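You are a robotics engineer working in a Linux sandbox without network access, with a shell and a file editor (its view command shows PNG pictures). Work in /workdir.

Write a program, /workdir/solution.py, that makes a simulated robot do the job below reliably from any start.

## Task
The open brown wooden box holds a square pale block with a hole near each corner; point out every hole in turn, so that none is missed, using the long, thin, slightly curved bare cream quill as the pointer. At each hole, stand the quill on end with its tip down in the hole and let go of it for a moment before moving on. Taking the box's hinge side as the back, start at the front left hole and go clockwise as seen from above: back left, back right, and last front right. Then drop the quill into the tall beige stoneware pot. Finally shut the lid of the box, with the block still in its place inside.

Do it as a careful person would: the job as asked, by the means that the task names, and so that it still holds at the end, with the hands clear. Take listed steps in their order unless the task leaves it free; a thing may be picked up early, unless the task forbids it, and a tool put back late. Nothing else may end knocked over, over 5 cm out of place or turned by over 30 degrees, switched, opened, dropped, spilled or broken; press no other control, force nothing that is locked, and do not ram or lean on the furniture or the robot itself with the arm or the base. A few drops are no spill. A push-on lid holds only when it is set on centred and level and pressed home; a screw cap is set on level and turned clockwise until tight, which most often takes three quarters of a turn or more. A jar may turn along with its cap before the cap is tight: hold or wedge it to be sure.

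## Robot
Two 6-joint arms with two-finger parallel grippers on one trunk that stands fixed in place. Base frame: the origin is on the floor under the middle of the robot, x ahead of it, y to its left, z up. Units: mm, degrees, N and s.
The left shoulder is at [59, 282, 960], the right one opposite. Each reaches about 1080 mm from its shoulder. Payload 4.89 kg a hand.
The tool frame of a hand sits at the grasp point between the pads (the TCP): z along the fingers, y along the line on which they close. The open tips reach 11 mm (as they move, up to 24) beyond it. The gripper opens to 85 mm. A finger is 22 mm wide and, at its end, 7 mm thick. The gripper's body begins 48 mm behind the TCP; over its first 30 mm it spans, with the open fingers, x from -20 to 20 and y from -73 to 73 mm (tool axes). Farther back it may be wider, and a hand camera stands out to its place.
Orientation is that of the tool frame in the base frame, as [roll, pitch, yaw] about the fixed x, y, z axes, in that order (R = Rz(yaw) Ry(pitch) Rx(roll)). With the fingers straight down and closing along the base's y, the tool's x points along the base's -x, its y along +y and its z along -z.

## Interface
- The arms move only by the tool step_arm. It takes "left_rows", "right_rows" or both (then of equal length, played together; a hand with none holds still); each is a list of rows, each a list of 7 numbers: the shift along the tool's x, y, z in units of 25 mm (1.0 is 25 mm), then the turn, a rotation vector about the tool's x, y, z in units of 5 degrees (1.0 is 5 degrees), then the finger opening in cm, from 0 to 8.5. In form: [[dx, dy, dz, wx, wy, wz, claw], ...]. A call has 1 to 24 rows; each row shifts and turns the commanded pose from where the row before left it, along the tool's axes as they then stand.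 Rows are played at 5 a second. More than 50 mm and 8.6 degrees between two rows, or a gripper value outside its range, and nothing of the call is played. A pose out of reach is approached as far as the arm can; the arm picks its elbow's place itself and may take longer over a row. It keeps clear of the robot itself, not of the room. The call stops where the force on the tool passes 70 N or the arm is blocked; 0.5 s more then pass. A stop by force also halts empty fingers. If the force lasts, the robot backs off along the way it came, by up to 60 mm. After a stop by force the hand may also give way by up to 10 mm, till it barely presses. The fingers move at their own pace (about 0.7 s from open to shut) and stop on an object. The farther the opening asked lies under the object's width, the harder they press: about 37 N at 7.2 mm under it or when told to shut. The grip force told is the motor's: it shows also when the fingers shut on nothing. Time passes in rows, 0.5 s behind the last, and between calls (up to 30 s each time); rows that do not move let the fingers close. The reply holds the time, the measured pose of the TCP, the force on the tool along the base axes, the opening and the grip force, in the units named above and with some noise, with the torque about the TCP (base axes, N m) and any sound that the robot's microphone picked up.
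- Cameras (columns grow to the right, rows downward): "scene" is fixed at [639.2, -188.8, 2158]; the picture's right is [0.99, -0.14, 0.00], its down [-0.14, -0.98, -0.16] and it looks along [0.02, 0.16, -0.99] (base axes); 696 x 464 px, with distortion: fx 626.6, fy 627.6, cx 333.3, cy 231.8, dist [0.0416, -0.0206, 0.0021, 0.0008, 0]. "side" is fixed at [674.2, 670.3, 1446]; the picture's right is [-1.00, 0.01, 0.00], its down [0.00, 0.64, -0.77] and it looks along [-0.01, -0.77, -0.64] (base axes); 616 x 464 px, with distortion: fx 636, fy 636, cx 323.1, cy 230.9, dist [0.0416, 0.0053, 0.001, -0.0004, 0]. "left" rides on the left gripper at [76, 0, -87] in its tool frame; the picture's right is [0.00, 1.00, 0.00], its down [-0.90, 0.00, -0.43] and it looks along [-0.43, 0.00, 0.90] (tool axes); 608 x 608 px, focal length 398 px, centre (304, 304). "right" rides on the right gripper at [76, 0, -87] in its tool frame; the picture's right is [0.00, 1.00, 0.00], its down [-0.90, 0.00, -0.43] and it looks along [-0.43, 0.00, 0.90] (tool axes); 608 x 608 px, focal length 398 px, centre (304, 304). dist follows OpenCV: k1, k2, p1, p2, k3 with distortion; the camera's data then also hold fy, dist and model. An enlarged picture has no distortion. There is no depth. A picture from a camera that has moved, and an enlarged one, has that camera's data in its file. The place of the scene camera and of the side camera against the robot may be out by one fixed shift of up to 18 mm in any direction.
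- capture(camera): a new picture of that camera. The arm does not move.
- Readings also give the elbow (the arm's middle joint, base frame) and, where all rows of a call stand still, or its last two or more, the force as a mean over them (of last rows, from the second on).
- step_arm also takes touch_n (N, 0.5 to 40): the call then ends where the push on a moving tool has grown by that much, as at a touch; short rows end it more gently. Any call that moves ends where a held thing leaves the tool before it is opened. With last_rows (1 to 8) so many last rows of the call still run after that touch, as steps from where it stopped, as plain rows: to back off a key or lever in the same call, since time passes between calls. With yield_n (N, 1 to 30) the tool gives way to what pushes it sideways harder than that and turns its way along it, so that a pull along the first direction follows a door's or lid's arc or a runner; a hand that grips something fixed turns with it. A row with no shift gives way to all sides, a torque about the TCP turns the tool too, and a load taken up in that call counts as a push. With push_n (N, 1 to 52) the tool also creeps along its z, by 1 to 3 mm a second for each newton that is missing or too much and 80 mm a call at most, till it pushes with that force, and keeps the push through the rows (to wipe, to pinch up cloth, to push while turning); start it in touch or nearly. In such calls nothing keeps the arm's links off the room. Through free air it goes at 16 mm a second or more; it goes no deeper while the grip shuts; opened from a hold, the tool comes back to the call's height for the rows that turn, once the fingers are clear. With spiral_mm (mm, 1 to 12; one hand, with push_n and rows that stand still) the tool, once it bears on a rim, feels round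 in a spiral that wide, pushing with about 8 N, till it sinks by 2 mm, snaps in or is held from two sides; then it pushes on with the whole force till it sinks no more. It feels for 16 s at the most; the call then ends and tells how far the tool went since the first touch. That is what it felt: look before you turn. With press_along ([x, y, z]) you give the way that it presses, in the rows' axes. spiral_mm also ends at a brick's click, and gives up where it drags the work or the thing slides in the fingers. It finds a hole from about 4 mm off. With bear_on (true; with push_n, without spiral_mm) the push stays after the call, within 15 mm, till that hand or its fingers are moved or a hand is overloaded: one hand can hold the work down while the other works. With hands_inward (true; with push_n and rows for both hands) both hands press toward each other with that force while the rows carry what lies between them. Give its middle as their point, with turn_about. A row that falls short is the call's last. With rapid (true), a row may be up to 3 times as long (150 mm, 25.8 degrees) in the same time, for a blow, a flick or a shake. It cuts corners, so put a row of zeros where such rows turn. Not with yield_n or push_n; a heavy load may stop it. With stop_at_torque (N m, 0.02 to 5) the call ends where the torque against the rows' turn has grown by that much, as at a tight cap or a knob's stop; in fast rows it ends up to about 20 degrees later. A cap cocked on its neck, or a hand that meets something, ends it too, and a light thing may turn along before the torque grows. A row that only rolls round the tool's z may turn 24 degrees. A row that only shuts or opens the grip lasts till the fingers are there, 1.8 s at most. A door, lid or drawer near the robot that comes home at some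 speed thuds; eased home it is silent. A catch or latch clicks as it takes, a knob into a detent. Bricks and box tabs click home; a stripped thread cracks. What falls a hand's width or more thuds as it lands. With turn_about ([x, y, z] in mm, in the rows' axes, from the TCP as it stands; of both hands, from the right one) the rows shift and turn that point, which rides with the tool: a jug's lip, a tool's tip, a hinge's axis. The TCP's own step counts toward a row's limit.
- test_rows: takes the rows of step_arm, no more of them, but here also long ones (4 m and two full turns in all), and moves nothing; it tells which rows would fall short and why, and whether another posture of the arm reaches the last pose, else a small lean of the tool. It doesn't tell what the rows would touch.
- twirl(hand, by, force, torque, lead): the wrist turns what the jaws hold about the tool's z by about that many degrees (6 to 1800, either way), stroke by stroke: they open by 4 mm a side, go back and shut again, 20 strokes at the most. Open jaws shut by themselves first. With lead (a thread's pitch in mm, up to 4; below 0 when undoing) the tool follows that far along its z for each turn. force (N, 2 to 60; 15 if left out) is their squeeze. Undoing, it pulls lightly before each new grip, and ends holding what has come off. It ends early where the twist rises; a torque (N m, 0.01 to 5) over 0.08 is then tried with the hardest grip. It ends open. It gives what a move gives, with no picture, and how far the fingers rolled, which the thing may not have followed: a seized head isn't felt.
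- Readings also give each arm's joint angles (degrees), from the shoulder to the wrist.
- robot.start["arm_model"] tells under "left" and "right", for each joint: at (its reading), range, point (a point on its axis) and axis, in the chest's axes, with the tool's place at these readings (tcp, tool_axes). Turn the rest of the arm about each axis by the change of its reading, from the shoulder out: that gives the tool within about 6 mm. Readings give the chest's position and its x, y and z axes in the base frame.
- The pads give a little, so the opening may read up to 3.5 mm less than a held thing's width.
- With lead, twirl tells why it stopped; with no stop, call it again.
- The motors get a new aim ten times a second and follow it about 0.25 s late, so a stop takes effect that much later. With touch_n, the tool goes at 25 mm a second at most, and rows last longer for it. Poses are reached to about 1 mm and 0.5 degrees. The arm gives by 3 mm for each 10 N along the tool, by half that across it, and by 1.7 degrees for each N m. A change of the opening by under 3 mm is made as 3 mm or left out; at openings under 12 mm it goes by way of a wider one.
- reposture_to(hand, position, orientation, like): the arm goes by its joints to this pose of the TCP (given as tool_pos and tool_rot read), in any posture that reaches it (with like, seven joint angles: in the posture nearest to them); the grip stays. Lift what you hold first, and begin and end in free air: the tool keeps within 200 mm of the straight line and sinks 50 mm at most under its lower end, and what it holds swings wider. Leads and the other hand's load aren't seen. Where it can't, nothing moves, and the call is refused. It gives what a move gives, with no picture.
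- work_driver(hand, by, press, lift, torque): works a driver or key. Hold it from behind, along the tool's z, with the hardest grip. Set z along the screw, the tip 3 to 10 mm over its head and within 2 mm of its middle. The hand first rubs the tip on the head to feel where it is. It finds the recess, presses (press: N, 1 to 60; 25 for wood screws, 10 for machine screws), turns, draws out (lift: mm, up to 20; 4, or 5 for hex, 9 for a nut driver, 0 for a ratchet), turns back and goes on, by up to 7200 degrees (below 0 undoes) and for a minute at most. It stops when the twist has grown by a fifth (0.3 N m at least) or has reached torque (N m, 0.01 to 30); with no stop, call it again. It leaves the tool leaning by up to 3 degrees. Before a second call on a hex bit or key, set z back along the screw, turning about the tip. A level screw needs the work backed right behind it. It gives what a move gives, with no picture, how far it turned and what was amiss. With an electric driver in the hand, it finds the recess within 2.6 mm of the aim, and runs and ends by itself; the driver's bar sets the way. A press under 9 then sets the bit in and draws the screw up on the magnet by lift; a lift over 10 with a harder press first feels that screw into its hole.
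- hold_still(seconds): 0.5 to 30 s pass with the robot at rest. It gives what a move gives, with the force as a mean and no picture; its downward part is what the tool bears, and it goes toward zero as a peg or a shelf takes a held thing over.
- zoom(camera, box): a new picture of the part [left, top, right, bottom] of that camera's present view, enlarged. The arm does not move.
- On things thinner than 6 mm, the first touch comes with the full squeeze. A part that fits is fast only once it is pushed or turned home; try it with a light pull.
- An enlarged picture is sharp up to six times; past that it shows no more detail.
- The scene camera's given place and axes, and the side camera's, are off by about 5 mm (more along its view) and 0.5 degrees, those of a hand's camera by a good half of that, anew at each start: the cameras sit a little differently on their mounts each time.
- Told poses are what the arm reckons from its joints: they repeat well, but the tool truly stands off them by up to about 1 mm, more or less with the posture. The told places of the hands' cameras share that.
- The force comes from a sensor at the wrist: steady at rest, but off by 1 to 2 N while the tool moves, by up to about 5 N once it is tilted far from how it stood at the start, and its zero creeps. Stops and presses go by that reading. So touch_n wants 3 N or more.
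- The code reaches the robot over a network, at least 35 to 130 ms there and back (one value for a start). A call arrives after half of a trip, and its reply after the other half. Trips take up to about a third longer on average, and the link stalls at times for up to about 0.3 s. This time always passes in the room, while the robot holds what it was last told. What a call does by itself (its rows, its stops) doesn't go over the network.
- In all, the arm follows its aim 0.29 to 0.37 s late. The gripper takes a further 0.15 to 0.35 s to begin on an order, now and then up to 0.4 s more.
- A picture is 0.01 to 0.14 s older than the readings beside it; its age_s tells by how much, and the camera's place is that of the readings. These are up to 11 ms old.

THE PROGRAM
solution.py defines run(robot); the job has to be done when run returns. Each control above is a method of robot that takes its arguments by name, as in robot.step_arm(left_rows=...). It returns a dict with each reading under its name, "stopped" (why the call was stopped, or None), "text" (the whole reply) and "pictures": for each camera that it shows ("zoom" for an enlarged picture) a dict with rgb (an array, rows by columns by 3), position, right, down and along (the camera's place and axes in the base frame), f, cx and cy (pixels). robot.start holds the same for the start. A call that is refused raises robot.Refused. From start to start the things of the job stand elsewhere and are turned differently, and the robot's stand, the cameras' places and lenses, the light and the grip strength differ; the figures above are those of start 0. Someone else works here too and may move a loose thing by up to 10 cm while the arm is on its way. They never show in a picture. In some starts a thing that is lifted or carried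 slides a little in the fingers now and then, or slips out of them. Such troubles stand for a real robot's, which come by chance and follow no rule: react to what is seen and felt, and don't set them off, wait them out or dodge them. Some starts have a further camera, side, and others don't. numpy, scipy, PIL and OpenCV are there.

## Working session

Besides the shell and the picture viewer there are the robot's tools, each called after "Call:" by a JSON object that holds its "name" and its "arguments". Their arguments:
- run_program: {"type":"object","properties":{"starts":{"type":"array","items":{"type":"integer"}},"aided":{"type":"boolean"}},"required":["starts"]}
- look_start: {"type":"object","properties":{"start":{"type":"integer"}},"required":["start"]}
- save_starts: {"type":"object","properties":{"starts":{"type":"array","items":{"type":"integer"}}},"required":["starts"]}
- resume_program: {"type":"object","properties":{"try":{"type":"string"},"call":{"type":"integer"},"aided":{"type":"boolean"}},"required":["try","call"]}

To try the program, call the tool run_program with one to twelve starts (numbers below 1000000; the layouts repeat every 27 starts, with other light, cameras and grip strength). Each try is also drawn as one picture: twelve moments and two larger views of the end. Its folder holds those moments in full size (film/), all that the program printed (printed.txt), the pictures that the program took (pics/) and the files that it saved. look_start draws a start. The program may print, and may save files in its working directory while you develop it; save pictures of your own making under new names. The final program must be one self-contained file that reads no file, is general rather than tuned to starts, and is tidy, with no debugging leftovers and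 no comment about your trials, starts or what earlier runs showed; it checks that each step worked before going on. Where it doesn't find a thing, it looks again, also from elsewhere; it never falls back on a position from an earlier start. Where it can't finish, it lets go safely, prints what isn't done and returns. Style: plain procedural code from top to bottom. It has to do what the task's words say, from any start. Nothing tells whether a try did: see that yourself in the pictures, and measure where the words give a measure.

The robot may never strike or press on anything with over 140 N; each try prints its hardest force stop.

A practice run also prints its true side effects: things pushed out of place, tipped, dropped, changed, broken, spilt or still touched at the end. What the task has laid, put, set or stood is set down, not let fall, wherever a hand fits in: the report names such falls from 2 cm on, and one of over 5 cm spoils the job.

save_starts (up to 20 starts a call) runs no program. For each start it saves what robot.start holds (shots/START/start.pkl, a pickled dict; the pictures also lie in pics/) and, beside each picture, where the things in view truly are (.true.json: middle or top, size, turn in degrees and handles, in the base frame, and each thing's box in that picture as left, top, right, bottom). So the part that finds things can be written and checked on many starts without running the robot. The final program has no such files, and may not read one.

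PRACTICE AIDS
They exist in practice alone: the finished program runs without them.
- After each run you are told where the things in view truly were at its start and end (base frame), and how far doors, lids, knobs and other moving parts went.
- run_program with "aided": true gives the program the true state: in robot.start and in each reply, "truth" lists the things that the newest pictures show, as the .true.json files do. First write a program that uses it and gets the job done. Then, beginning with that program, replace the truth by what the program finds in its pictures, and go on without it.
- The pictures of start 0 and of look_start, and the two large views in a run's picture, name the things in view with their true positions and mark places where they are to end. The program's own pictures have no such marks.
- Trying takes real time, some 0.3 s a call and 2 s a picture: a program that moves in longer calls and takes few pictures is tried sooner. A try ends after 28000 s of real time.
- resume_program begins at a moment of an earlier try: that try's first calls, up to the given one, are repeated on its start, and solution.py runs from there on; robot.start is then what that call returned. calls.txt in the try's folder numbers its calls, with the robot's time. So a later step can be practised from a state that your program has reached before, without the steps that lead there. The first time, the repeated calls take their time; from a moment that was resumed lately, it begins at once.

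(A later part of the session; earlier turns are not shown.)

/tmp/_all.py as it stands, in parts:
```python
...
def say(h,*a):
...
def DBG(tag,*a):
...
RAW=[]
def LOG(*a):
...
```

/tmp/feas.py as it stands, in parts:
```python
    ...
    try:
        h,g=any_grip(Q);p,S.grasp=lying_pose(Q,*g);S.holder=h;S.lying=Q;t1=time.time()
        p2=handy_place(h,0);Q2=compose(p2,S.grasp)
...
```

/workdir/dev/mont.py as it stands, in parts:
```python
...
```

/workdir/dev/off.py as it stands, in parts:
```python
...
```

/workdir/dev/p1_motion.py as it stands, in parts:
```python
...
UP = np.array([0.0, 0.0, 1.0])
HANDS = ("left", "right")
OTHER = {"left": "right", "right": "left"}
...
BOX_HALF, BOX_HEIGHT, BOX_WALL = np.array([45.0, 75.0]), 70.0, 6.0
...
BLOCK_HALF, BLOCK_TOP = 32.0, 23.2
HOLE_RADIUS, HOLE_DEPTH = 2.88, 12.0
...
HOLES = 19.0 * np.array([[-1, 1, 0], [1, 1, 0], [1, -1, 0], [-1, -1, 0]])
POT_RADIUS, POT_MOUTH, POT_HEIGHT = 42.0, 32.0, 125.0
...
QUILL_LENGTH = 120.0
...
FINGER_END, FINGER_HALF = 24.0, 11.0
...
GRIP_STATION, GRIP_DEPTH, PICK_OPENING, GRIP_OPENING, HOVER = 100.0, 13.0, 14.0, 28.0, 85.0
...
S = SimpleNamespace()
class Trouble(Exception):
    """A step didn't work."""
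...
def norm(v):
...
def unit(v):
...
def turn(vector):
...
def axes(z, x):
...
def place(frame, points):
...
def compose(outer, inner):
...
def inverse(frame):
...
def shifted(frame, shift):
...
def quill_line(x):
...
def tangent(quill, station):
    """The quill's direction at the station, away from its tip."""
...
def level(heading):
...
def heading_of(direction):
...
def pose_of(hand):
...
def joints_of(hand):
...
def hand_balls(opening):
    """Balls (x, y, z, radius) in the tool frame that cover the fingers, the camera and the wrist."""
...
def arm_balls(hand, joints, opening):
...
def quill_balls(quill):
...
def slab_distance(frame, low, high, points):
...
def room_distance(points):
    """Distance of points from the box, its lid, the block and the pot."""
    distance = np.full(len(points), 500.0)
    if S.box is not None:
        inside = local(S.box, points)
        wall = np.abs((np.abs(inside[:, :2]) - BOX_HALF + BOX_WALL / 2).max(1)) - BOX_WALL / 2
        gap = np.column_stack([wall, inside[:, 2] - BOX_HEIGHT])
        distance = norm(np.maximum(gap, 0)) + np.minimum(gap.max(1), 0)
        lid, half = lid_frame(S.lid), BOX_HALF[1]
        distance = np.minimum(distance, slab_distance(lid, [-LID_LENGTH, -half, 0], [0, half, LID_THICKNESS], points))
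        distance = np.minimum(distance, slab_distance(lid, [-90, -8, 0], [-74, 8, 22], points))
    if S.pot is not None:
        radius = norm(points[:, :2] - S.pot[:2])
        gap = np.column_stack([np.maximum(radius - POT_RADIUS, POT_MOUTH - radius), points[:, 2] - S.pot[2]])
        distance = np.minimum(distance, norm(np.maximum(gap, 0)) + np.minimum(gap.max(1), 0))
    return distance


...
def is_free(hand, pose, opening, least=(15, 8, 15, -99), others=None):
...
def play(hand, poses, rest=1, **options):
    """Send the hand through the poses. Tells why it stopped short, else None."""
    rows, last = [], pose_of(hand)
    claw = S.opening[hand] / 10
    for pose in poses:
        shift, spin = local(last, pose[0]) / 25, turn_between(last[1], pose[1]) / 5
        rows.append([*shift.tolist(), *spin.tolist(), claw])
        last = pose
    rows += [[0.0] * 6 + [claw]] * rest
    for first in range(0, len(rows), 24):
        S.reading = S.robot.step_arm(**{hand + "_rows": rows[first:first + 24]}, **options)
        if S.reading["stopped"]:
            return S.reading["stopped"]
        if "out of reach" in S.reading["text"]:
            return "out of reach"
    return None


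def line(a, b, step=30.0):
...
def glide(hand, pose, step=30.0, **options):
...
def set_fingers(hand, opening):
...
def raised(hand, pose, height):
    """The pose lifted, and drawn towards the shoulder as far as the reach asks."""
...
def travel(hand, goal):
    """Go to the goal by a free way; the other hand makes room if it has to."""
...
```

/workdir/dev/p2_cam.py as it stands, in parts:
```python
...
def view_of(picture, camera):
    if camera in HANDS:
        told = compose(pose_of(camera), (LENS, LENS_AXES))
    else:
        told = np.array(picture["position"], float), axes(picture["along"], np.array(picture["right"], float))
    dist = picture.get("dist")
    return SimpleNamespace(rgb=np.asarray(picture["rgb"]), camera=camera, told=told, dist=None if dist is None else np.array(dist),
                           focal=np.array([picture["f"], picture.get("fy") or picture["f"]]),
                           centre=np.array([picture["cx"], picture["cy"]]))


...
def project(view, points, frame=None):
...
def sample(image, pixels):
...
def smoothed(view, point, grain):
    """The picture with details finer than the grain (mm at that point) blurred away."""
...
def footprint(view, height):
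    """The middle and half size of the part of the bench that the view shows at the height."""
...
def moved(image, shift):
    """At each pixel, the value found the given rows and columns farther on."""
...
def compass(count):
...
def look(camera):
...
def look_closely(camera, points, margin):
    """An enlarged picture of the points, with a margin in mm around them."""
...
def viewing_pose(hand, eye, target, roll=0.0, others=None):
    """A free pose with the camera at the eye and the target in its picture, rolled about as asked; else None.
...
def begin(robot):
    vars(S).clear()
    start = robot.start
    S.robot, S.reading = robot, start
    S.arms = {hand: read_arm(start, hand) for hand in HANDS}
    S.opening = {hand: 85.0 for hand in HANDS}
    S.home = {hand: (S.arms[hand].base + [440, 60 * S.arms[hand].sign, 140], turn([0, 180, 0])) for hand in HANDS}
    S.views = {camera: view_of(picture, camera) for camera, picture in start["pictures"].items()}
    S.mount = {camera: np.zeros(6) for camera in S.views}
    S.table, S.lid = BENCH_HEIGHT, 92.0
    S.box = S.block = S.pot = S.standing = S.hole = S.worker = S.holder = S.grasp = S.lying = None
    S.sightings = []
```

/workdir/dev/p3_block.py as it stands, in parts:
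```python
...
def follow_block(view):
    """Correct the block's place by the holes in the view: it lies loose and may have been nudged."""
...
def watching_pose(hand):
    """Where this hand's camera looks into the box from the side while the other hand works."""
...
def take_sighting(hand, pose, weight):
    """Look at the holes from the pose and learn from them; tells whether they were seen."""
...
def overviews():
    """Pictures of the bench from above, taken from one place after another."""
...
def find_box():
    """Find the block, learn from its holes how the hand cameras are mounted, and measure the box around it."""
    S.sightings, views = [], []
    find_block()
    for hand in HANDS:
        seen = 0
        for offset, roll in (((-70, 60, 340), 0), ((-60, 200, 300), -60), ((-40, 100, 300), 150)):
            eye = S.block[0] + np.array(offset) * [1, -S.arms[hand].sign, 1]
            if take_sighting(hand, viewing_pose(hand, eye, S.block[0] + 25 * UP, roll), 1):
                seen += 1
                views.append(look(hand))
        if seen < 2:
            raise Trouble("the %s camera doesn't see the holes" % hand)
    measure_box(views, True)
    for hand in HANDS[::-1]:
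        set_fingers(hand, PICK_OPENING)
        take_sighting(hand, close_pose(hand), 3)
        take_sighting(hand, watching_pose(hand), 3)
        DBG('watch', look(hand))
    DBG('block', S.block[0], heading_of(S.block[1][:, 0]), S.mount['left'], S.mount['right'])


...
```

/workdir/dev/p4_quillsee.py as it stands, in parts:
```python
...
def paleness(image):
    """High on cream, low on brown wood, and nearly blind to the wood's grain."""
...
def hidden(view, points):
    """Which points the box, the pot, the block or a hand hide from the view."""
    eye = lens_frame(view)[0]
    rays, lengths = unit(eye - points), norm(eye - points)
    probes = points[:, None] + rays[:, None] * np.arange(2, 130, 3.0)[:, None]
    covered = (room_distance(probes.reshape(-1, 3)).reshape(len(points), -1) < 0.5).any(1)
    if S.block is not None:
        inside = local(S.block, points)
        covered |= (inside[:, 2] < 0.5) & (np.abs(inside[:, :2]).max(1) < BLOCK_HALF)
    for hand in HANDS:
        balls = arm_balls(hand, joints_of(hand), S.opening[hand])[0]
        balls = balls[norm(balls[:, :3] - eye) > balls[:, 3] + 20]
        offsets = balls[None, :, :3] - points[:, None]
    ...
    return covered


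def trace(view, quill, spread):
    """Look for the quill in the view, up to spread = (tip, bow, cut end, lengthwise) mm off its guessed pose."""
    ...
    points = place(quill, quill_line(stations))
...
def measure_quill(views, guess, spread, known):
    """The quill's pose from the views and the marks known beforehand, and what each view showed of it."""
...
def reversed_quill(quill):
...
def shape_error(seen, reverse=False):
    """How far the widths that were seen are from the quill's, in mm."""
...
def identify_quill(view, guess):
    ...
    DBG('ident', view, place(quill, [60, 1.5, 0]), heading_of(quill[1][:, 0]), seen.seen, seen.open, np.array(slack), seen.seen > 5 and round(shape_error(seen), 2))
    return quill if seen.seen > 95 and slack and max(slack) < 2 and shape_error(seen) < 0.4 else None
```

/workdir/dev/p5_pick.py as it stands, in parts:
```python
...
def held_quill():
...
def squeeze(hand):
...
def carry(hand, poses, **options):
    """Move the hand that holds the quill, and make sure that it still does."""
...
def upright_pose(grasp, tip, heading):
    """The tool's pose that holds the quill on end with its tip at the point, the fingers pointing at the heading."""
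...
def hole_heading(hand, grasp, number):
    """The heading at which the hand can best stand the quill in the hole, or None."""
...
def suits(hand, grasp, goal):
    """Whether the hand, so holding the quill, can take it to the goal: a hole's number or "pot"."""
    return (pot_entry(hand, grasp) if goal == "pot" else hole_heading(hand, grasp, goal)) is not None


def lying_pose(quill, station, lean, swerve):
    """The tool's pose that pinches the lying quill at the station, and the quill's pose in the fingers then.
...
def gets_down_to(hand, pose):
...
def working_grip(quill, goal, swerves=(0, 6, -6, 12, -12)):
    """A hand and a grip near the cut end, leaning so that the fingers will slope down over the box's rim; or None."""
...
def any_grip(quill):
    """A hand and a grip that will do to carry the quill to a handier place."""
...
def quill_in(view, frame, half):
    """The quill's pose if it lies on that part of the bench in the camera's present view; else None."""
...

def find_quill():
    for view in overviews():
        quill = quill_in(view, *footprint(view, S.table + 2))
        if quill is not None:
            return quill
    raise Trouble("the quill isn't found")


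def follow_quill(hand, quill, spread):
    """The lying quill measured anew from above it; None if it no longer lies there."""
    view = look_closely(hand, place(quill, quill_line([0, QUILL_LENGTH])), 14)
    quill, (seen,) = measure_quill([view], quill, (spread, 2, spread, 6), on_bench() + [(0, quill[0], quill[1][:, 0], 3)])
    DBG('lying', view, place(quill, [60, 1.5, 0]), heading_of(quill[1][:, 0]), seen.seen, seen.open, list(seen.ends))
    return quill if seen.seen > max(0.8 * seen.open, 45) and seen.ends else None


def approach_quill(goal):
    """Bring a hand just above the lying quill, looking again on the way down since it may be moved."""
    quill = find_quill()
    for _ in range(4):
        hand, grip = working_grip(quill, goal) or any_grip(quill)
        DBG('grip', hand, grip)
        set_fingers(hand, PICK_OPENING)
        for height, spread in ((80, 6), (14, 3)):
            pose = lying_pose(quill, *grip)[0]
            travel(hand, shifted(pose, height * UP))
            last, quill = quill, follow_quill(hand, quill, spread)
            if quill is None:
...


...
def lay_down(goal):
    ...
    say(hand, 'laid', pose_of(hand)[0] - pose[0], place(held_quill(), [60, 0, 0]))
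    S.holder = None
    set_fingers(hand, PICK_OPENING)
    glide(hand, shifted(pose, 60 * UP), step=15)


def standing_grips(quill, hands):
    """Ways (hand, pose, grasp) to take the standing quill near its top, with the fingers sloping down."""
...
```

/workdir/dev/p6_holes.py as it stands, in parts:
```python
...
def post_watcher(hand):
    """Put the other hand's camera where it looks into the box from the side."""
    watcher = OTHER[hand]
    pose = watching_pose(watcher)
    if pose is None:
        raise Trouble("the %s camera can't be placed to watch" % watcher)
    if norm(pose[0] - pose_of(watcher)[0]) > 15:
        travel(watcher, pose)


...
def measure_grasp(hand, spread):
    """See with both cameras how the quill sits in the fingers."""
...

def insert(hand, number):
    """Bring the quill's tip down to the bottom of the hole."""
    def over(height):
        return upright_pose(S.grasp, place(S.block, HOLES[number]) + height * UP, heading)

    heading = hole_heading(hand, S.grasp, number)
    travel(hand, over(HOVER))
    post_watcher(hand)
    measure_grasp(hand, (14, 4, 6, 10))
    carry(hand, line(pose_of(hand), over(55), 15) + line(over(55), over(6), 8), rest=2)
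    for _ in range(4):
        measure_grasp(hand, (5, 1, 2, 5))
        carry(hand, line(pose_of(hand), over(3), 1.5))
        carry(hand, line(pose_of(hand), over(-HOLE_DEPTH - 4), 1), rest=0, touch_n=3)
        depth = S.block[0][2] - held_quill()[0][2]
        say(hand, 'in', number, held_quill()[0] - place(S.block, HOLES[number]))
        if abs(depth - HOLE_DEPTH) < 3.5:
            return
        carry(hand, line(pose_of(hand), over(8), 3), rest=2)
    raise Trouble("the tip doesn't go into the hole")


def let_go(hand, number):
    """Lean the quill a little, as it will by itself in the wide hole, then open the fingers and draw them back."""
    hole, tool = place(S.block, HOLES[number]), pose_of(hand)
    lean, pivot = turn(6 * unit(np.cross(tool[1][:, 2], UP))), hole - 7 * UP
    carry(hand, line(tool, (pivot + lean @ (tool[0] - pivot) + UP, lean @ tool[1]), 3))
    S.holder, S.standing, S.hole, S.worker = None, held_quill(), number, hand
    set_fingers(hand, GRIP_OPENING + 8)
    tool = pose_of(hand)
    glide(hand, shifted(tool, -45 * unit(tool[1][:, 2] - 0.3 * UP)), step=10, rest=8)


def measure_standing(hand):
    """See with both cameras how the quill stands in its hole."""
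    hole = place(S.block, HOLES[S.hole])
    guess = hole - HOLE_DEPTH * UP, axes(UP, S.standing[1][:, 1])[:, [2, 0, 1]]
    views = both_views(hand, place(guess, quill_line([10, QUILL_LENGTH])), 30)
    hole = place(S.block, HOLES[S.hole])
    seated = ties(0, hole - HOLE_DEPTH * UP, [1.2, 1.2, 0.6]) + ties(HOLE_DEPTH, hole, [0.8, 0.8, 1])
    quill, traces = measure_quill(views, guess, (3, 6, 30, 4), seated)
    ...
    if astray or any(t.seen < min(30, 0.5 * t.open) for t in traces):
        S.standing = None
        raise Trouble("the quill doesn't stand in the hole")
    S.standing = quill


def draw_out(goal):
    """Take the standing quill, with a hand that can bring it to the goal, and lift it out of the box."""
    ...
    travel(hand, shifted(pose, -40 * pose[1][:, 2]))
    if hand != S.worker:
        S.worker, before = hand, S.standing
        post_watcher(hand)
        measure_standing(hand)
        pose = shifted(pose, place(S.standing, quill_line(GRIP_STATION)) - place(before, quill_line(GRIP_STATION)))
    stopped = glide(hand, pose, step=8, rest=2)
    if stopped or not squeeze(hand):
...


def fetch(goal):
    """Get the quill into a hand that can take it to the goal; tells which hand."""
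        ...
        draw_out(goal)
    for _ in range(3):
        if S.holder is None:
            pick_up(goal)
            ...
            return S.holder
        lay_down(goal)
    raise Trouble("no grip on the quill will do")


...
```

View /tmp/m.png

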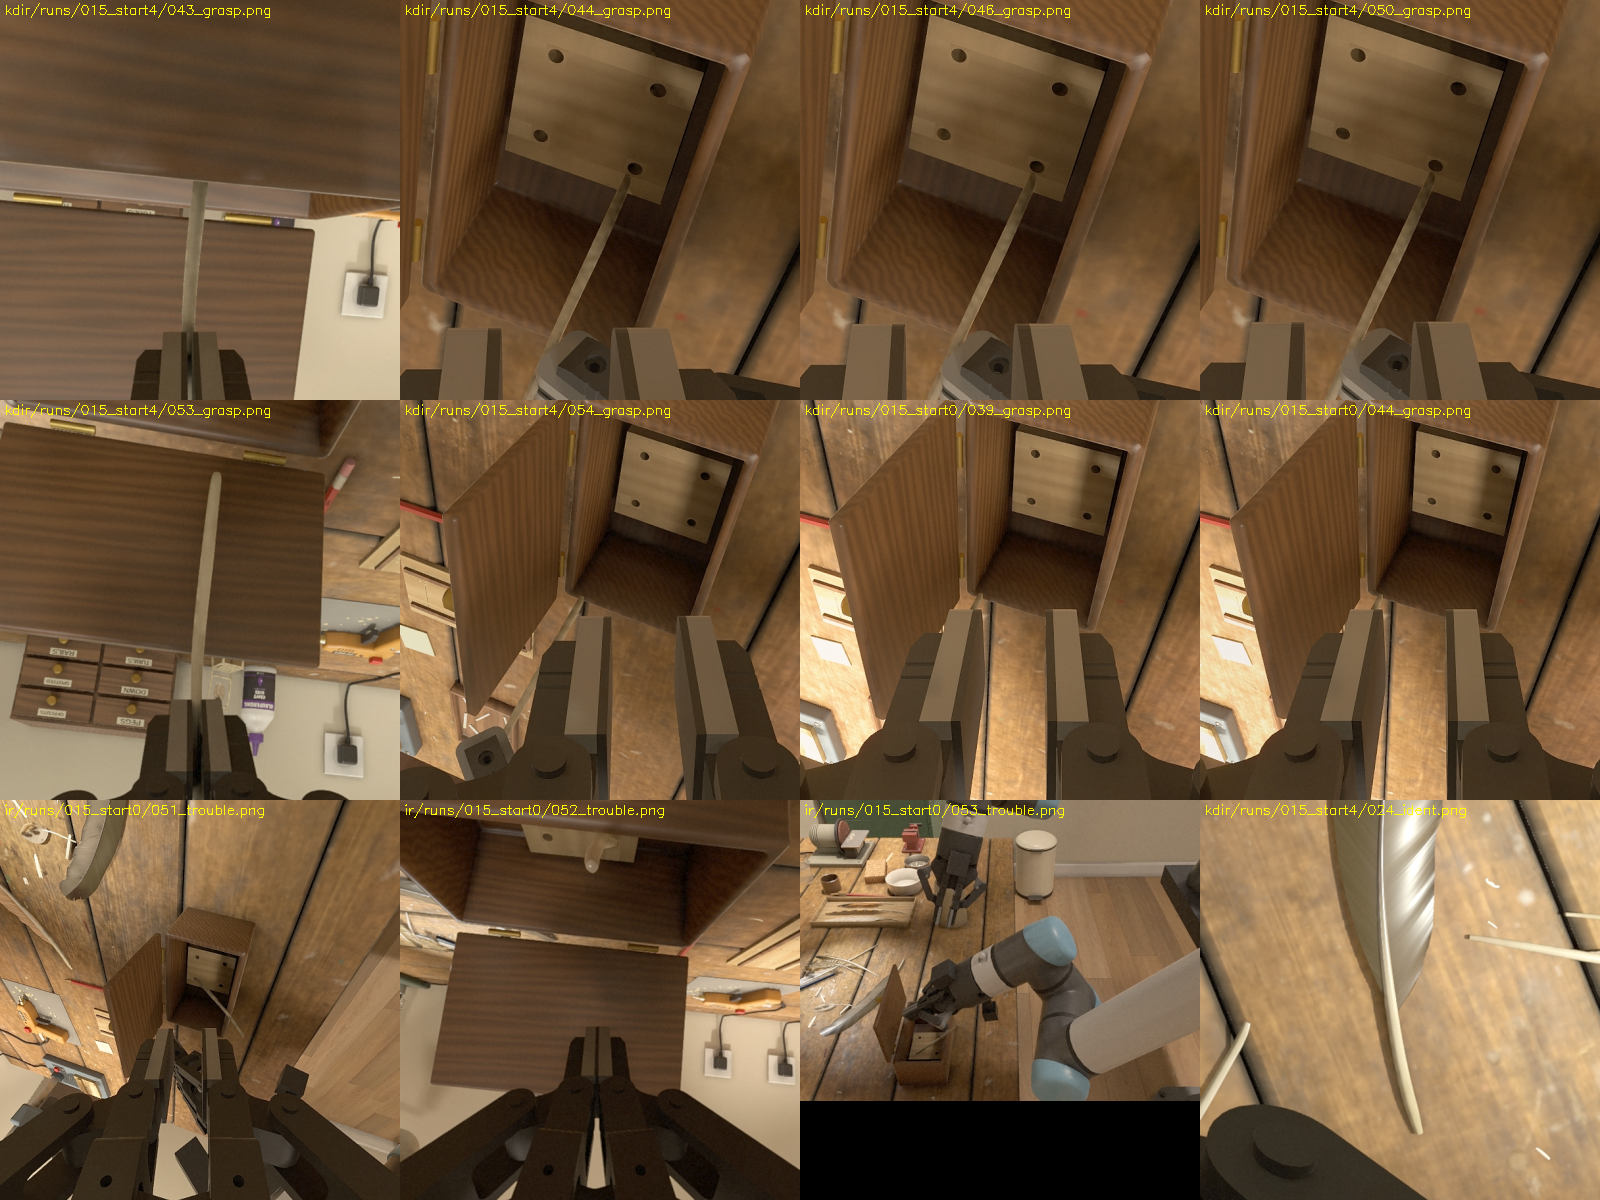

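```bash
cd /workdir/dev; python3 - <<'E'
def sub(f,a,b,n=1):
    s=open(f).read();assert s.count(a)>=1,(f,a);open(f,'w').write(s.replace(a,b) if n==0 else s.replace(a,b,n))
def cut(f,a,b,new):
    s=open(f).read();i=s.index(a);j=s.index(b,i+1) if b else len(s);open(f,'w').write(s[:i]+new+s[j:])
open('ed.py','w').write('''def sub(f,a,b,n=1):
    f='/workdir/dev/'+f;s=open(f).read();assert s.count(a)>=1,(f,a);open(f,'w').write(s.replace(a,b) if n==0 else s.replace(a,b,n))
def cut(f,a,b,new):
    f='/workdir/dev/'+f;s=open(f).read();i=s.index(a);j=s.index(b,i+1) if b else len(s);open(f,'w').write(s[:i]+new+s[j:])
''')
sub('p1_motion.py',"""        distance = np.minimum(distance, slab_distance(lid, [-90, -8, 0], [-74, 8, 22], points))
""","""        distance = np.minimum(distance, slab_distance(lid, [-90, -8, 0], [-74, 8, 22], points))
        distance = np.minimum(distance, slab_distance(S.box, [*-BOX_HALF, 0], [*BOX_HALF, BOX_WALL], points))
        distance = np.minimum(distance, slab_distance(S.block, [-BLOCK_HALF] * 2 + [-20], [BLOCK_HALF] * 2 + [0], points))
""")
sub('p1_motion.py','''        if S.reading["stopped"]:
''','''        if S.reading["stopped"]:
            if 'as much as' not in S.reading["stopped"]: LOG('STOP', hand, S.reading["stopped"], S.reading[hand + "_tool_pos"])
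''')
sub('p2_cam.py','''    return SimpleNamespace(rgb=np.asarray(picture["rgb"]), camera=camera, told=told, dist=None if dist is None else np.array(dist),
''','''    arms = np.vstack([arm_balls(hand, joints_of(hand), S.opening[hand])[0] for hand in HANDS])
    return SimpleNamespace(rgb=np.asarray(picture["rgb"]), camera=camera, told=told, arms=arms,
                           dist=None if dist is None else np.array(dist),
''')
sub('p2_cam.py',"    S.sightings = []\n","    S.sightings, S.bench, S.lost = [], [], None\n    S.bias = {hand: 0.0 for hand in HANDS}\n")
sub('p2_cam.py',"S.grasp = S.lying = None","S.grasp = None")
cut('p4_quillsee.py',"    if S.block is not None:\n        inside","def trace",'''    balls = view.arms[norm(view.arms[:, :3] - eye) > view.arms[:, 3] + 20]
    offsets = balls[None, :, :3] - points[:, None]
    nearest = np.clip((offsets * rays[:, None]).sum(2), 0, lengths[:, None])
    return covered | (norm(offsets - nearest[..., None] * rays[:, None]) < balls[:, 3]).any(1)


''')
sub('p4_quillsee.py',"    return quill if seen.seen > 95 and slack and max(slack) < 2 and shape_error(seen) < 0.4 else None\n",'''    return quill if seen.seen > 95 and slack and max(slack) < 2 and shape_error(seen) < 0.1 + 0.08 * len(slack) else None


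def pale_lines(view, point):
    """A picture that is near 1 on pale bars as wide as the quill would be at the point, and 0 elsewhere."""
    pale = paleness(smoothed(view, point, 0.7))
    reach = 4.5 * view.focal[0] / norm(point - view.told[0])
    ridge = np.max([pale - np.maximum(moved(pale, u * reach), moved(pale, -u * reach)) for u in compass(12)[:6]], 0)
    return np.tanh(np.maximum(ridge - 0.02, 0) / 0.07).astype(np.float32)


def spot_fallen(views, middle):
    """Likely frames of the quill in any position around the middle: pale lines on which the views agree."""
    step, corner = 2.0, np.array([middle[0] - 150, middle[1] - 170, S.table + 2])
    grid = corner + step * np.indices((150, 170, 80)).transpose(1, 2, 3, 0).reshape(150 * 170, 80, 3)
    votes = [np.nan_to_num(sample(pale_lines(view, middle), project(view, grid))) for view in views]
    votes = np.sort(votes, 0)[:-1].mean(0).ravel()
    strong = np.argsort(-votes)[:20000]
    strong = strong[room_distance(grid.reshape(-1, 3)[strong]) > 0.5]
    volume = np.zeros(len(votes))
    volume[strong] = votes[strong]
    volume = ndimage.maximum_filter(volume.reshape(150, 170, 80), 2)
    a, b = grid.reshape(-1, 3)[np.random.default_rng(0).choice(strong[:3000], (2, 60000))]
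    a, b = (ends[np.abs(norm(a - b) - 70) < 40][:15000] for ends in (a, b))
    lines = (a + b)[:, None] / 2 + unit(b - a)[:, None] * np.arange(-110, 111, step)[:, None]
    along = ndimage.map_coordinates(volume, np.moveaxis((lines - corner) / step + 0.5, -1, 0), order=1)
    scores, found = ndimage.uniform_filter1d(along, int(QUILL_LENGTH / step), mode="constant"), []
    centres, best = lines[np.arange(len(lines)), scores.argmax(1)], scores.max(1)
    while len(found) < 5 and best.max() > 0.12:
        centre, axis = centres[best.argmax()], unit(b - a)[best.argmax()]
        RAW.append((centre, axis, best.max()))
        found.append((centre - axis * QUILL_LENGTH / 2, axes(axis, np.array([0.3, 0.2, 1]))[:, [2, 0, 1]]))
        best[(norm(np.cross(centres - centre, axis)) < 8) & (np.abs(unit(b - a) @ axis) > 0.95)] = 0
    return found


def identify_fallen(views, guess):
    """The quill's pose if it is the quill that the views show near the guess; else None."""
    quill, traces = measure_quill(views, guess, (6, 6, 6, 16), [])
    good = [t for t in traces if t.seen > max(40, 0.55 * t.open)]
    if len(good) >= 2 and sum(shape_error(t, True) - shape_error(t) for t in good) < 0:
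        quill, traces = measure_quill(views, reversed_quill(quill), (2, 1, 2, 8), [])
        good = [t for t in traces if t.seen > max(40, 0.55 * t.open)]
    points = quill_balls(quill)[:, :3]
    DBG('fallen', place(quill, [60, 1.5, 0]), quill[1][:, 0], [(float(t.seen), float(t.open), list(t.ends), t.seen > 5 and round(float(shape_error(t)), 2)) for t in traces], room_distance(points).min(), points[:, 2].min() - S.table)
    resting = -3 < min(room_distance(points).min(), points[:, 2].min() - S.table) < 8
    return quill if len(good) >= 3 and resting and np.median([shape_error(t) for t in good]) < 0.35 else None
''')
cut('p5_pick.py',"def find_quill","def follow_quill",'''def find_quill():
    """The pose of the quill, which lies on the bench unless it has fallen into the box or onto it."""
    for count, view in enumerate(overviews()):
        quill = quill_in(view, *footprint(view, S.table + 2))
        if quill is None and count == (0 if S.lost is not None else 3):
            quill = find_fallen(S.block[0])
        if quill is not None:
            return quill
    raise Trouble("the quill isn't found")


def find_fallen(middle):
    views = []
    for hand, offset, roll in (("left", (-130, 50, 300), 0), ("left", (-40, 190, 300), 70),
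                               ("right", (-10, -40, 340), -60), ("right", (-40, -190, 300), 70)):
        pose = viewing_pose(hand, middle + offset, middle + 30 * UP, roll)
        if pose is not None:
            set_fingers(hand, 85)
            travel(hand, pose)
            views.append(look_closely(hand, middle + 30 * UP, 125))
            follow_block(views[-1])
    DBG('search', *views)
    found = (identify_fallen(views, guess) for guess in spot_fallen(views, middle))
    return next((quill for quill in found if quill is not None), None)


''')
cut('p5_pick.py',"def approach_quill","def standing_grips",'''def approach_quill(quill, goal):
    """Bring a hand just above the lying quill, looking again on the way down since it may be moved."""
    for _ in range(4):
        hand, grip = working_grip(quill, goal) or any_grip(quill)
        DBG('grip', hand, grip)
        set_fingers(hand, PICK_OPENING)
        for height, spread in ((80, 6), (14, 3)):
            pose = lying_pose(quill, *grip)[0]
            travel(hand, shifted(pose, height * UP))
            last, quill = quill, follow_quill(hand, quill, spread)
            if quill is None:
                break
        else:
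            return hand, *lying_pose(quill, *grip)
        travel(hand, raised(hand, pose, 170))
        quill = quill_in(look(hand), (place(last, [60, 0, 0]), np.eye(3)), [190, 190])
        if quill is None:
            break
    raise Trouble("the quill is no longer where it was seen")


def touch_down(hand, pose):
    """Lower the finger tips till they rest on the bench."""
    glide(hand, shifted(pose, 5 * UP), step=10, rest=2)
    glide(hand, shifted(pose, -4 * UP), step=1, rest=0, touch_n=3)


def pinch(hand, grasp, way_back):
    """Shut the fingers on the quill; if they miss it, draw them back."""
    opening = S.opening[hand]
    if not squeeze(hand):
        set_fingers(hand, opening)
        glide(hand, shifted(pose_of(hand), way_back), step=10, rest=3)
        raise Trouble("the fingers missed the quill")
    say(hand, 'pinched')
    S.holder, S.grasp, S.standing, S.lost = hand, grasp, None, None


def pick_lying(quill, goal):
    hand, pose, grasp = approach_quill(quill, goal)
    S.bench += list(quill_balls(compose(pose, grasp))[:, 0])
    touch_down(hand, pose)
    play(hand, [shifted(pose_of(hand), -1.2 * UP)], rest=0)
    pinch(hand, grasp, 60 * UP)
    carry(hand, line(pose_of(hand), shifted(pose, 15 * UP), 5) + line(shifted(pose, 15 * UP), shifted(pose, 70 * UP), 20))


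def fallen_grip(quill):
    """The hand and pose with the most room to take the quill where it has come to rest."""
    best = 0.0, None
    for station, slant, roll, flip in itertools.product(range(12, 109, 8), (90, 75, 105, 60, 120), range(0, 360, 20), (1, -1)):
        along = tangent(quill, station)
        inward = turn(roll * along) @ axes(along, np.array([0.1, 0, -1]))[:, 0]
        orientation = axes(inward * np.sin(np.radians(slant)) - along * np.cos(np.radians(slant)), -flip * along)
        if orientation[2, 2] > -0.25:
            continue
        pose = place(quill, quill_line(station)) - (FINGER_END - 4) * orientation[:, 2], orientation
        balls = hand_balls(PICK_OPENING)
        points = place(pose, balls[:, :3])
        room = (np.minimum(room_distance(points), points[:, 2] - S.table) - balls[:, 3]).min()
        merit = min(room + 3, 11) - 0.04 * abs(slant - 90) - 2 * (1 + orientation[2, 2]) - 0.02 * abs(station - 60)
        for hand in HANDS:
            if merit > best[0] and all(is_free(hand, shifted(pose, shift), PICK_OPENING, (-3, -3, 0, -99))
                                       for shift in (0, -20 * orientation[:, 2], -50 * orientation[:, 2], 90 * UP)):
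                best = merit, (hand, pose)
    if best[1] is None:
        raise Trouble("no hand can get at the fallen quill")
    DBG('fgrip', best[0], best[1][0], best[1][1][0] - S.block[0], best[1][1][1][:, 2], best[1][1][1][:, 0])
    return best[1]


def pick_fallen(quill):
    hand, pose = fallen_grip(quill)
    back, axis = -50 * pose[1][:, 2], quill[1][:, 0]
    set_fingers(hand, PICK_OPENING)
    S.standing = quill
    travel(hand, shifted(pose, back))
    S.standing = None
    glide(hand, shifted(pose, back / 4), step=8, rest=2)
    glide(hand, shifted(pose, -back / 15), step=2, rest=0, touch_n=3)
    say(hand, 'reached', pose_of(hand)[0] - pose[0])
    pinch(hand, compose(inverse(pose_of(hand)), quill), back)
    tool = pose_of(hand)
    out = shifted(tool, 16 * (axis * np.sign(axis[2]) if abs(axis[2]) > 0.85 else UP))
    carry(hand, line(tool, out, 4) + line(out, shifted(tool, 90 * UP), 12))


def pick_up(goal):
    quill = find_quill()
    if place(quill, quill_line([0, QUILL_LENGTH]))[:, 2].max() < S.table + 6:
        pick_lying(quill, goal)
    else:
        pick_fallen(quill)


def laying_pose(middle, heading):
    """The tool's pose that holds the quill level over the point, with the finger tips on the bench."""
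    orientation = axes(UP, level(heading)) @ axes(S.grasp[1][:, 0], -UP)[:, [2, 1, 0]].T
    orientation = axes(level(heading), UP) @ axes(S.grasp[1][:, 0], -UP).T
    position = middle - orientation @ place(S.grasp, [60, 0, 0])
    position[2] = S.table - min(orientation[2] @ [x, 0, FINGER_END] for x in (-FINGER_HALF, FINGER_HALF))
    return position, orientation


def handy_place(hand, goal):
    """The tool's pose that lays the held quill on free bench between the things, where a working grip takes it."""
    edges = [*S.bench, S.box[0][0] - BOX_HALF[0], S.box[0][0] + BOX_HALF[0]]
    near, far = min(*edges, S.pot[0] - POT_RADIUS), max(edges)
    now = place(held_quill(), [60, 0, 0]) * [1, 1, 0] + (S.table + 2) * UP
    choices = itertools.product(range(-180, 181, 30), range(-300, 301, 30), range(-180, 180, 20))
    for x, y, spin in sorted(choices, key=lambda c: np.hypot(c[0], c[1]) + 0.5 * abs(c[2])):
        middle, heading = now + [x, y, 0], heading_of(held_quill()[1][:, 0]) + spin
        lying = [(middle + off * level(0) - 60 * level(heading + off), turn((heading + off) * UP)) for off in (0, 9, -9)]
        points = quill_balls(lying[0])[:, :3]
        if near < points[:, 0].min() and points[:, 0].max() < far and room_distance(points).min() > 30:
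            pose = laying_pose(middle, heading)
            if gets_down_to(hand, pose) and (goal is None or all(working_grip(quill, goal, (0,)) for quill in lying)):
                return pose
    raise Trouble("there is no free place to lay the quill")


def lay_down(goal):
    hand = S.holder
    pose = handy_place(hand, goal)
    travel(hand, shifted(pose, 50 * UP))
    touch_down(hand, pose)
    say(hand, 'laid', pose_of(hand)[0] - pose[0], place(held_quill(), [60, 0, 0]))
    S.holder = None
    set_fingers(hand, PICK_OPENING)
    glide(hand, shifted(pose, 60 * UP), step=15)


''')
sub('p5_pick.py',"    orientation = axes(UP, level(heading)) @ axes(S.grasp[1][:, 0], -UP)[:, [2, 1, 0]].T\n","")
sub('p5_pick.py','''    """Whether the hand, so holding the quill, can take it to the goal: a hole's number or "pot"."""
''','''    """Whether the hand, so holding the quill, can take it to the goal: a hole's number or "pot"."""
    if grasp[0][0] < 55:
        return False
''')
sub('p6_holes.py','''    if norm(pose[0] - pose_of(watcher)[0]) > 15:
''','''    if S.opening[watcher] < 85:
        set_fingers(watcher, 85)
    if norm(pose[0] - pose_of(watcher)[0]) > 15:
''')
cut('p6_holes.py',"def insert","def let_go",'''def insert(hand, number):
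    """Bring the quill's tip down to the bottom of the hole."""
    def over(height, aside=0.0):
        tip = place(S.block, HOLES[number] + [0, S.bias[hand] + aside, height])
        return upright_pose(S.grasp, tip, heading)

    heading = hole_heading(hand, S.grasp, number)
    across = line(pose_of(hand), over(8), 8)
    close_by = norm(held_quill()[0] - S.block[0]) < 45 and not S.doubtful
    if not close_by or not all(is_free(hand, pose, S.opening[hand], (15, 1, 0, -99)) for pose in across):
        if close_by or S.doubtful:
            lift_out(hand)
        travel(hand, over(HOVER))
        post_watcher(hand)
        measure_grasp(hand, (25, 4, 8, 14))
        across = line(pose_of(hand), over(55), 15) + line(over(55), over(8), 8)
    S.doubtful = True
    carry(hand, across, rest=2)
    for aside in (0, 1.6, -1.6, 0, 3.0, -3.0):
        measure_grasp(hand, (8, 2, 3, 6))
        carry(hand, line(pose_of(hand), over(4, aside), 2))
        carry(hand, line(pose_of(hand), over(-HOLE_DEPTH - 7, aside), 1), rest=0, touch_n=3.5)
        depth = S.block[0][2] - held_quill()[0][2]
        say(hand, 'in', number, aside, held_quill()[0] - place(S.block, HOLES[number]))
        if abs(depth - HOLE_DEPTH) < 5:
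            S.bias[hand], S.doubtful = np.clip(S.bias[hand] + aside, -2.5, 2.5), False
            return
        carry(hand, line(pose_of(hand), over(8, aside), 3), rest=2)
        if depth > HOLE_DEPTH:
            break
    raise Trouble("the tip doesn't go into the hole")


def lift_out(hand):
    """Raise the quill's tip above the box's rim."""
    rise = S.block[0][2] + HOVER - held_quill()[0][2]
    if rise > 5:
        carry(hand, line(pose_of(hand), raised(hand, pose_of(hand), rise), 15))


''')
cut('p6_holes.py',"    stopped = glide(hand, pose, step=8, rest=2)","def fetch",'''    S.unsure = True
    glide(hand, pose, step=8, rest=2)
    pinch(hand, compose(inverse(pose), S.standing), -45 * pose[1][:, 2])
    out = shifted(pose, 17 * tangent(held_quill(), 10))
    upright = upright_pose(S.grasp, place(S.block, HOLES[S.hole]) + 10 * UP, heading_of(pose[1][:, 2]))
    carry(hand, line(pose_of(hand), out, 3) + line(out, upright, 6))


''')
sub('p6_holes.py','''    if hand != S.worker:
        S.worker, before = hand, S.standing
''','''    if hand != S.worker or S.unsure:
        S.worker, before = hand, S.standing
''')
sub('p6_holes.py','''    S.standing = quill


def draw_out''','''    S.standing, S.unsure = quill, False


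def draw_out''')
sub('p6_holes.py',"        S.standing = None\n        raise","        S.standing, S.lost = None, hole\n        raise")
sub('p6_holes.py',"    for _ in range(3):\n        if S.holder is None","    for _ in range(4):\n        if S.holder is None")
sub('p6_holes.py',"        lay_down(goal)\n","        lift_out(S.holder)\n        lay_down(goal)\n") if 0 else None
sub('p2_cam.py',"    S.bias =","    S.doubtful = S.unsure = False\n    S.bias =")
sub('p7_end.py','''    watcher = OTHER[hand]
    for height''','''    watcher = OTHER[hand]
    lift_out(hand)
    for height''')
sub('p7_end.py',"            S.holder = None\n            set_fingers(hand, PICK_OPENING)\n","            S.holder, S.lost = None, held_quill()[0]\n            travel(hand, raised(hand, pose_of(hand), 80))\n")
sub('p3_block.py','''        take_sighting(hand, watching_pose(hand), 3)
''','''        set_fingers(hand, 85)
        take_sighting(hand, watching_pose(hand), 3)
''')
E
cd ..; dev/mk.sh; python3 /tmp/feas.py 2>&1 | tail -3
```

```text
9 [ 744.54 -122.4   762.  ] left (60, 0, 0) -> [658.54 357.08 762.  ] -99 0.0 0.2
15 there is no free place to lay the quill [745.23 227.05 762.  ] 14.520876031770854
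16 there is no free place to lay the quill [691.85  68.01 762.  ] 36.701247888591524
```

```bash
cd /workdir; python3 - <<'E'
s=open('/tmp/feas.py').read()
s=s.replace("S.lying=Q;","S.bench=list(quill_balls(Q)[:,0]);S.reading=dict(S.reading);S.reading[h+'_tool_pos']=p[0]+70*UP;S.reading[h+'_tool_rot']=Rotation.from_matrix(p[1]).as_euler('xyz',degrees=True);")
open('/tmp/feas.py','w').write(s)
E
python3 /tmp/feas.py 2>&1 | tail -8
```

```text
24 [778.54  62.06 762.  ] left (60, 0, 0) -> [778.54  32.06 762.  ] 114 0.0 0.1
25 [ 756.58 -172.59  762.  ] left (20, 12, 0) -> [786.58 -82.59 761.99] 107 0.0 0.2
4 [838.1 -53.8 762. ] right (60, 0, 0) -> [838.1 -53.8 762. ] 77 0.0 0.0
5 [729.24 131.21 762.  ] left (40, 0, 0) -> [729.24 101.21 762.  ] -34 0.0 0.1
8 [ 915.12 -213.24  762.  ] right (60, 0, 180) -> [ 885.12 -183.24  762.  ] 119 0.0 0.1
9 [ 744.54 -122.4   762.  ] left (60, 0, 0) -> [ 744.54 -122.4   762.  ] 141 0.0 0.1
15 [745.23 227.05 762.  ] left (40, 0, 0) -> [715.23 257.05 762.  ] -111 0.0 0.2
16 [691.85  68.01 762.  ] left (60, 0, 0) -> [691.85  38.01 762.  ] 84 0.0 0.0
```

Call:
{"name": "run_program", "arguments": {"starts": [0,4,1,2,6,9], "aided": true}}

```text
start 0: the program ran to its end; ended at 314 s after 164 calls; force stops 1, the hardest at 86 N; side effects: none; picture: runs/016_start0/film.png
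truly, at the start (base frame, mm): curved long quill middle [716.0, 117.0, 762.0], turned -86.0 degrees; first jig hole top [811.0, 169.0, 771.0], turned -90.0 degrees; third jig hole top [849.0, 169.0, 771.0], turned -90.0 degrees; fourth jig hole top [849.0, 131.0, 771.0], turned -90.0 degrees; second jig hole top [811.0, 131.0, 771.0], turned -90.0 degrees; stoneware feather pot middle [830.0, -304.0, 822.0], turned -6.0 degrees; chair box lid middle [882.0, 150.0, 882.0], turned to 92.1 degrees (shut 0.0, open 105.0)
truly, at the end (base frame, mm): curved long quill middle [820.0, -291.0, 823.0], turned 117.0 degrees; first jig hole top [808.0, 167.0, 771.0], turned -90.0 degrees; third jig hole top [846.0, 167.0, 771.0], turned -90.0 degrees; fourth jig hole top [846.0, 129.0, 771.0], turned -90.0 degrees; second jig hole top [808.0, 129.0, 771.0], turned -90.0 degrees; stoneware feather pot middle [830.0, -304.0, 822.0], turned -6.0 degrees; chair box lid middle [882.0, 150.0, 882.0], turned to 91.9 degrees (shut 0.0, open 105.0)
truly, parts that move: chair box lid turns from 0 (shut) to 105 (open) degrees: 92.1 at the start, 91.9 to 94.9 on the way, 91.9 at the end
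stopped in row 3 (left hand): the force on the tool passed its limit at 86 N (the readings are from after the stop); the commanded pose is now the measured one
Not done (row 1 steps farther than a row can; nothing moved): shutting the lid.

start 4: the program ran to its end; ended at 387 s after 205 calls; force stops 1, the hardest at 78 N; side effects: none; picture: runs/016_start4/film.png
truly, at the start (base frame, mm): curved long quill middle [839.0, -55.0, 762.0], turned 37.0 degrees; first jig hole top [811.0, 219.0, 771.0], turned -90.0 degrees; third jig hole top [849.0, 219.0, 771.0], turned -90.0 degrees; fourth jig hole top [849.0, 181.0, 771.0], turned -90.0 degrees; second jig hole top [811.0, 181.0, 771.0], turned -90.0 degrees; stoneware feather pot middle [695.0, -189.0, 822.0], turned -68.0 degrees; chair box lid middle [882.0, 200.0, 882.0], turned to 92.1 degrees (shut 0.0, open 105.0)
truly, at the end (base frame, mm): curved long quill middle [682.0, -178.0, 823.0], turned 134.0 degrees; first jig hole top [809.0, 221.0, 771.0], turned -89.0 degrees; third jig hole top [847.0, 221.0, 771.0], turned -89.0 degrees; fourth jig hole top [847.0, 183.0, 771.0], turned -89.0 degrees; second jig hole top [809.0, 183.0, 771.0], turned -89.0 degrees; stoneware feather pot middle [695.0, -189.0, 822.0], turned -68.0 degrees; chair box lid middle [878.0, 200.0, 883.0], turned to 88.2 degrees (shut 0.0, open 105.0)
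truly, parts that move: chair box lid turns from 0 (shut) to 105 (open) degrees: 92.1 at the start, 88.2 to 95.8 on the way, 88.2 at the end
stopped in row 3 (left hand): the force on the tool passed its limit at 78 N (the readings are from after the stop); the commanded pose is now the measured one
Not done (row 1 steps farther than a row can; nothing moved): shutting the lid.

start 1: the program ran to its end; ended at 331 s after 179 calls; force stops 1, the hardest at 84 N; side effects: none; picture: runs/016_start1/film.png
truly, at the start (base frame, mm): curved long quill middle [807.0, 91.0, 762.0], turned -81.0 degrees; first jig hole top [811.0, 269.0, 771.0], turned -90.0 degrees; third jig hole top [849.0, 269.0, 771.0], turned -90.0 degrees; fourth jig hole top [849.0, 231.0, 771.0], turned -90.0 degrees; second jig hole top [811.0, 231.0, 771.0], turned -90.0 degrees; stoneware feather pot middle [778.0, -77.0, 822.0], turned -139.0 degrees; chair box lid middle [882.0, 250.0, 882.0], turned to 92.1 degrees (shut 0.0, open 105.0)
truly, at the end (base frame, mm): curved long quill middle [761.0, -75.0, 823.0], turned 165.0 degrees; first jig hole top [809.0, 273.0, 771.0], turned -88.0 degrees; third jig hole top [847.0, 274.0, 771.0], turned -88.0 degrees; fourth jig hole top [848.0, 236.0, 771.0], turned -88.0 degrees; second jig hole top [810.0, 235.0, 771.0], turned -88.0 degrees; stoneware feather pot middle [778.0, -77.0, 822.0], turned -139.0 degrees; chair box lid middle [881.0, 250.0, 882.0], turned to 91.8 degrees (shut 0.0, open 105.0)
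truly, parts that move: chair box lid turns from 0 (shut) to 105 (open) degrees: 92.1 at the start, 91.8 to 95.8 on the way, 91.8 at the end
stopped in row 3 (left hand): the force on the tool passed its limit at 84 N (the readings are from after the stop); the commanded pose is now the measured one
Not done (row 1 steps farther than a row can; nothing moved): shutting the lid.

start 2: the program ran to its end; ended at 363 s after 204 calls; force stops 1, the hardest at 82 N; side effects: none; picture: runs/016_start2/film.png
truly, at the start (base frame, mm): curved long quill middle [731.0, 15.0, 762.0], turned -76.0 degrees; first jig hole top [861.0, 219.0, 771.0], turned -90.0 degrees; third jig hole top [899.0, 219.0, 771.0], turned -90.0 degrees; fourth jig hole top [899.0, 181.0, 771.0], turned -90.0 degrees; second jig hole top [861.0, 181.0, 771.0], turned -90.0 degrees; stoneware feather pot middle [811.0, -158.0, 822.0], turned 138.0 degrees; chair box lid middle [932.0, 200.0, 882.0], turned to 92.1 degrees (shut 0.0, open 105.0)
truly, at the end (base frame, mm): curved long quill middle [796.0, -163.0, 823.0], turned -163.0 degrees; first jig hole top [860.0, 216.0, 771.0], turned -90.0 degrees; third jig hole top [898.0, 216.0, 771.0], turned -90.0 degrees; fourth jig hole top [898.0, 178.0, 771.0], turned -90.0 degrees; second jig hole top [860.0, 178.0, 771.0], turned -90.0 degrees; stoneware feather pot middle [811.0, -158.0, 822.0], turned 138.0 degrees; chair box lid middle [933.0, 200.0, 882.0], turned to 93.9 degrees (shut 0.0, open 105.0)
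truly, parts that move: chair box lid turns from 0 (shut) to 105 (open) degrees: 92.1 at the start, 92.1 to 97.3 on the way, 93.9 at the end
Trouble: the tip doesn't go into the hole
stopped in row 3 (left hand): the force on the tool passed its limit at 82 N (the readings are from after the stop); the commanded pose is now the measured one
Not done (row 1 steps farther than a row can; nothing moved): shutting the lid.

start 6: the program ran to its end; ended at 420 s after 225 calls; force stops 0; side effects: none; picture: runs/016_start6/film.png
truly, at the start (base frame, mm): curved long quill middle [723.0, -129.0, 762.0], turned -98.0 degrees; first jig hole top [861.0, 219.0, 771.0], turned -90.0 degrees; third jig hole top [899.0, 219.0, 771.0], turned -90.0 degrees; fourth jig hole top [899.0, 181.0, 771.0], turned -90.0 degrees; second jig hole top [861.0, 181.0, 771.0], turned -90.0 degrees; stoneware feather pot middle [917.0, -386.0, 822.0], turned -125.0 degrees; chair box lid middle [932.0, 200.0, 882.0], turned to 92.1 degrees (shut 0.0, open 105.0)
truly, at the end (base frame, mm): curved long quill middle [900.0, -389.0, 824.0], turned -178.0 degrees; first jig hole top [855.0, 208.0, 771.0], turned -85.0 degrees; third jig hole top [893.0, 211.0, 771.0], turned -85.0 degrees; fourth jig hole top [896.0, 174.0, 771.0], turned -85.0 degrees; stoneware feather pot middle [917.0, -386.0, 822.0], turned -125.0 degrees; chair box lid middle [871.0, 195.0, 835.0], turned to -0.0 degrees (shut 0.0, open 105.0)
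truly, parts that move: chair box lid turns from 0 (shut) to 105 (open) degrees: 92.1 at the start, -0 to 93.8 on the way, -0 at the end
Trouble: the tip doesn't go into the hole
None
stopped in row 15 (left hand): the force on the tool changed by as much as was asked; the commanded pose now lies on the row's line, as far along as the tool got
Done.

start 9: the program ran to its end; ended at 475 s after 255 calls; force stops 1, the hardest at 87 N; side effects: none; picture: runs/016_start9/film.png
truly, at the start (base frame, mm): curved long quill middle [744.0, -121.0, 762.0], turned -159.0 degrees; first jig hole top [761.0, 219.0, 771.0], turned -90.0 degrees; third jig hole top [799.0, 219.0, 771.0], turned -90.0 degrees; fourth jig hole top [799.0, 181.0, 771.0], turned -90.0 degrees; second jig hole top [761.0, 181.0, 771.0], turned -90.0 degrees; stoneware feather pot middle [663.0, -214.0, 822.0], turned 79.0 degrees; chair box lid middle [832.0, 200.0, 882.0], turned to 92.1 degrees (shut 0.0, open 105.0)
truly, at the end (base frame, mm): curved long quill middle [676.0, -207.0, 822.0], turned 29.0 degrees; first jig hole top [757.0, 216.0, 771.0], turned -91.0 degrees; third jig hole top [795.0, 215.0, 771.0], turned -91.0 degrees; fourth jig hole top [794.0, 177.0, 771.0], turned -91.0 degrees; second jig hole top [756.0, 178.0, 771.0], turned -91.0 degrees; stoneware feather pot middle [663.0, -214.0, 822.0], turned 79.0 degrees; chair box lid middle [832.0, 200.0, 882.0], turned to 92.4 degrees (shut 0.0, open 105.0); wooden chair box middle [779.0, 200.0, 795.0], turned -90.0 degrees
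truly, parts that move: chair box lid turns from 0 (shut) to 105 (open) degrees: 92.1 at the start, 92.1 to 95.8 on the way, 92.4 at the end
Trouble: stopped in row 9 (left hand): the held thing left the tool; the commanded pose is now the measured one
stopped in row 3 (left hand): the force on the tool passed its limit at 87 N (the readings are from after the stop); the commanded pose is now the measured one
Not done (row 1 steps farther than a row can; nothing moved): shutting the lid.
```

```bash
cd /workdir; for s in 0 4 2 6; do tail -7 runs/016_start$s/log.txt | cut -c1-200; echo; done; python3 dev/mont.py 3 500 1.4 $(ls runs/016_start0/*_lid.png runs/016_start6/*_lid.png runs/016_start6/*_shut.png)
```

```text
276 pot [-0.59 -0.83 -0.75] [ 829.73 -304.67  804.12] | left F [-1.7, 1.8, -0.1] w 3.6 32.1
281 notinpot
281 done dropping the quill into the pot 281.4
299 lid 047 048 0
304 knob | left F [4.1, -0.6, 44.0] w 10.4 8.3
306 STOP left stopped in row 3 (left hand): the force on the tool passed its limit at 86 N (the readings are from after the stop); the commanded pose is now the measured one [897.9, 148.3, 954.9]
306 low | left F [0.2, 0.9, 1.6] w 8.0 0.1

353 inpot 062 39.0
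353 notinpot
353 done dropping the quill into the pot 352.8
370 lid 063 064 -2
377 knob | left F [6.3, -0.6, 40.2] w 10.4 4.8
378 STOP left stopped in row 3 (left hand): the force on the tool passed its limit at 78 N (the readings are from after the stop); the commanded pose is now the measured one [897.6, 203.1, 953.8]
378 low | left F [1.2, 0.3, 3.1] w 8.5 0.0

320 pot [ 0.64  1.39 -0.22] [ 810.23 -158.38  803.11] | left F [2.1, 0.1, 1.1] w 3.6 35.0
331 inpot 064 60.0
331 done dropping the quill into the pot 330.8
347 lid 065 066 8
352 knob | left F [7.7, 1.4, 43.1] w 8.7 8.4
353 STOP left stopped in row 3 (left hand): the force on the tool passed its limit at 82 N (the readings are from after the stop); the commanded pose is now the measured one [948.4, 197.6, 954.7]
353 low | left F [1.1, 0.0, 3.0] w 6.7 0.7

376 done dropping the quill into the pot 375.6
390 lid 072 073 8
395 knob | left F [0.3, 1.7, 1.8] w 11.9 16.8
402 low | left F [3.7, 1.2, 4.2] w 11.6 20.0
405 down [0.07 0.05 1.84] | left F [3.2, 0.5, 4.7] w 11.6 19.9
410 shut 074 075
410 done shutting the lid 409.7
```

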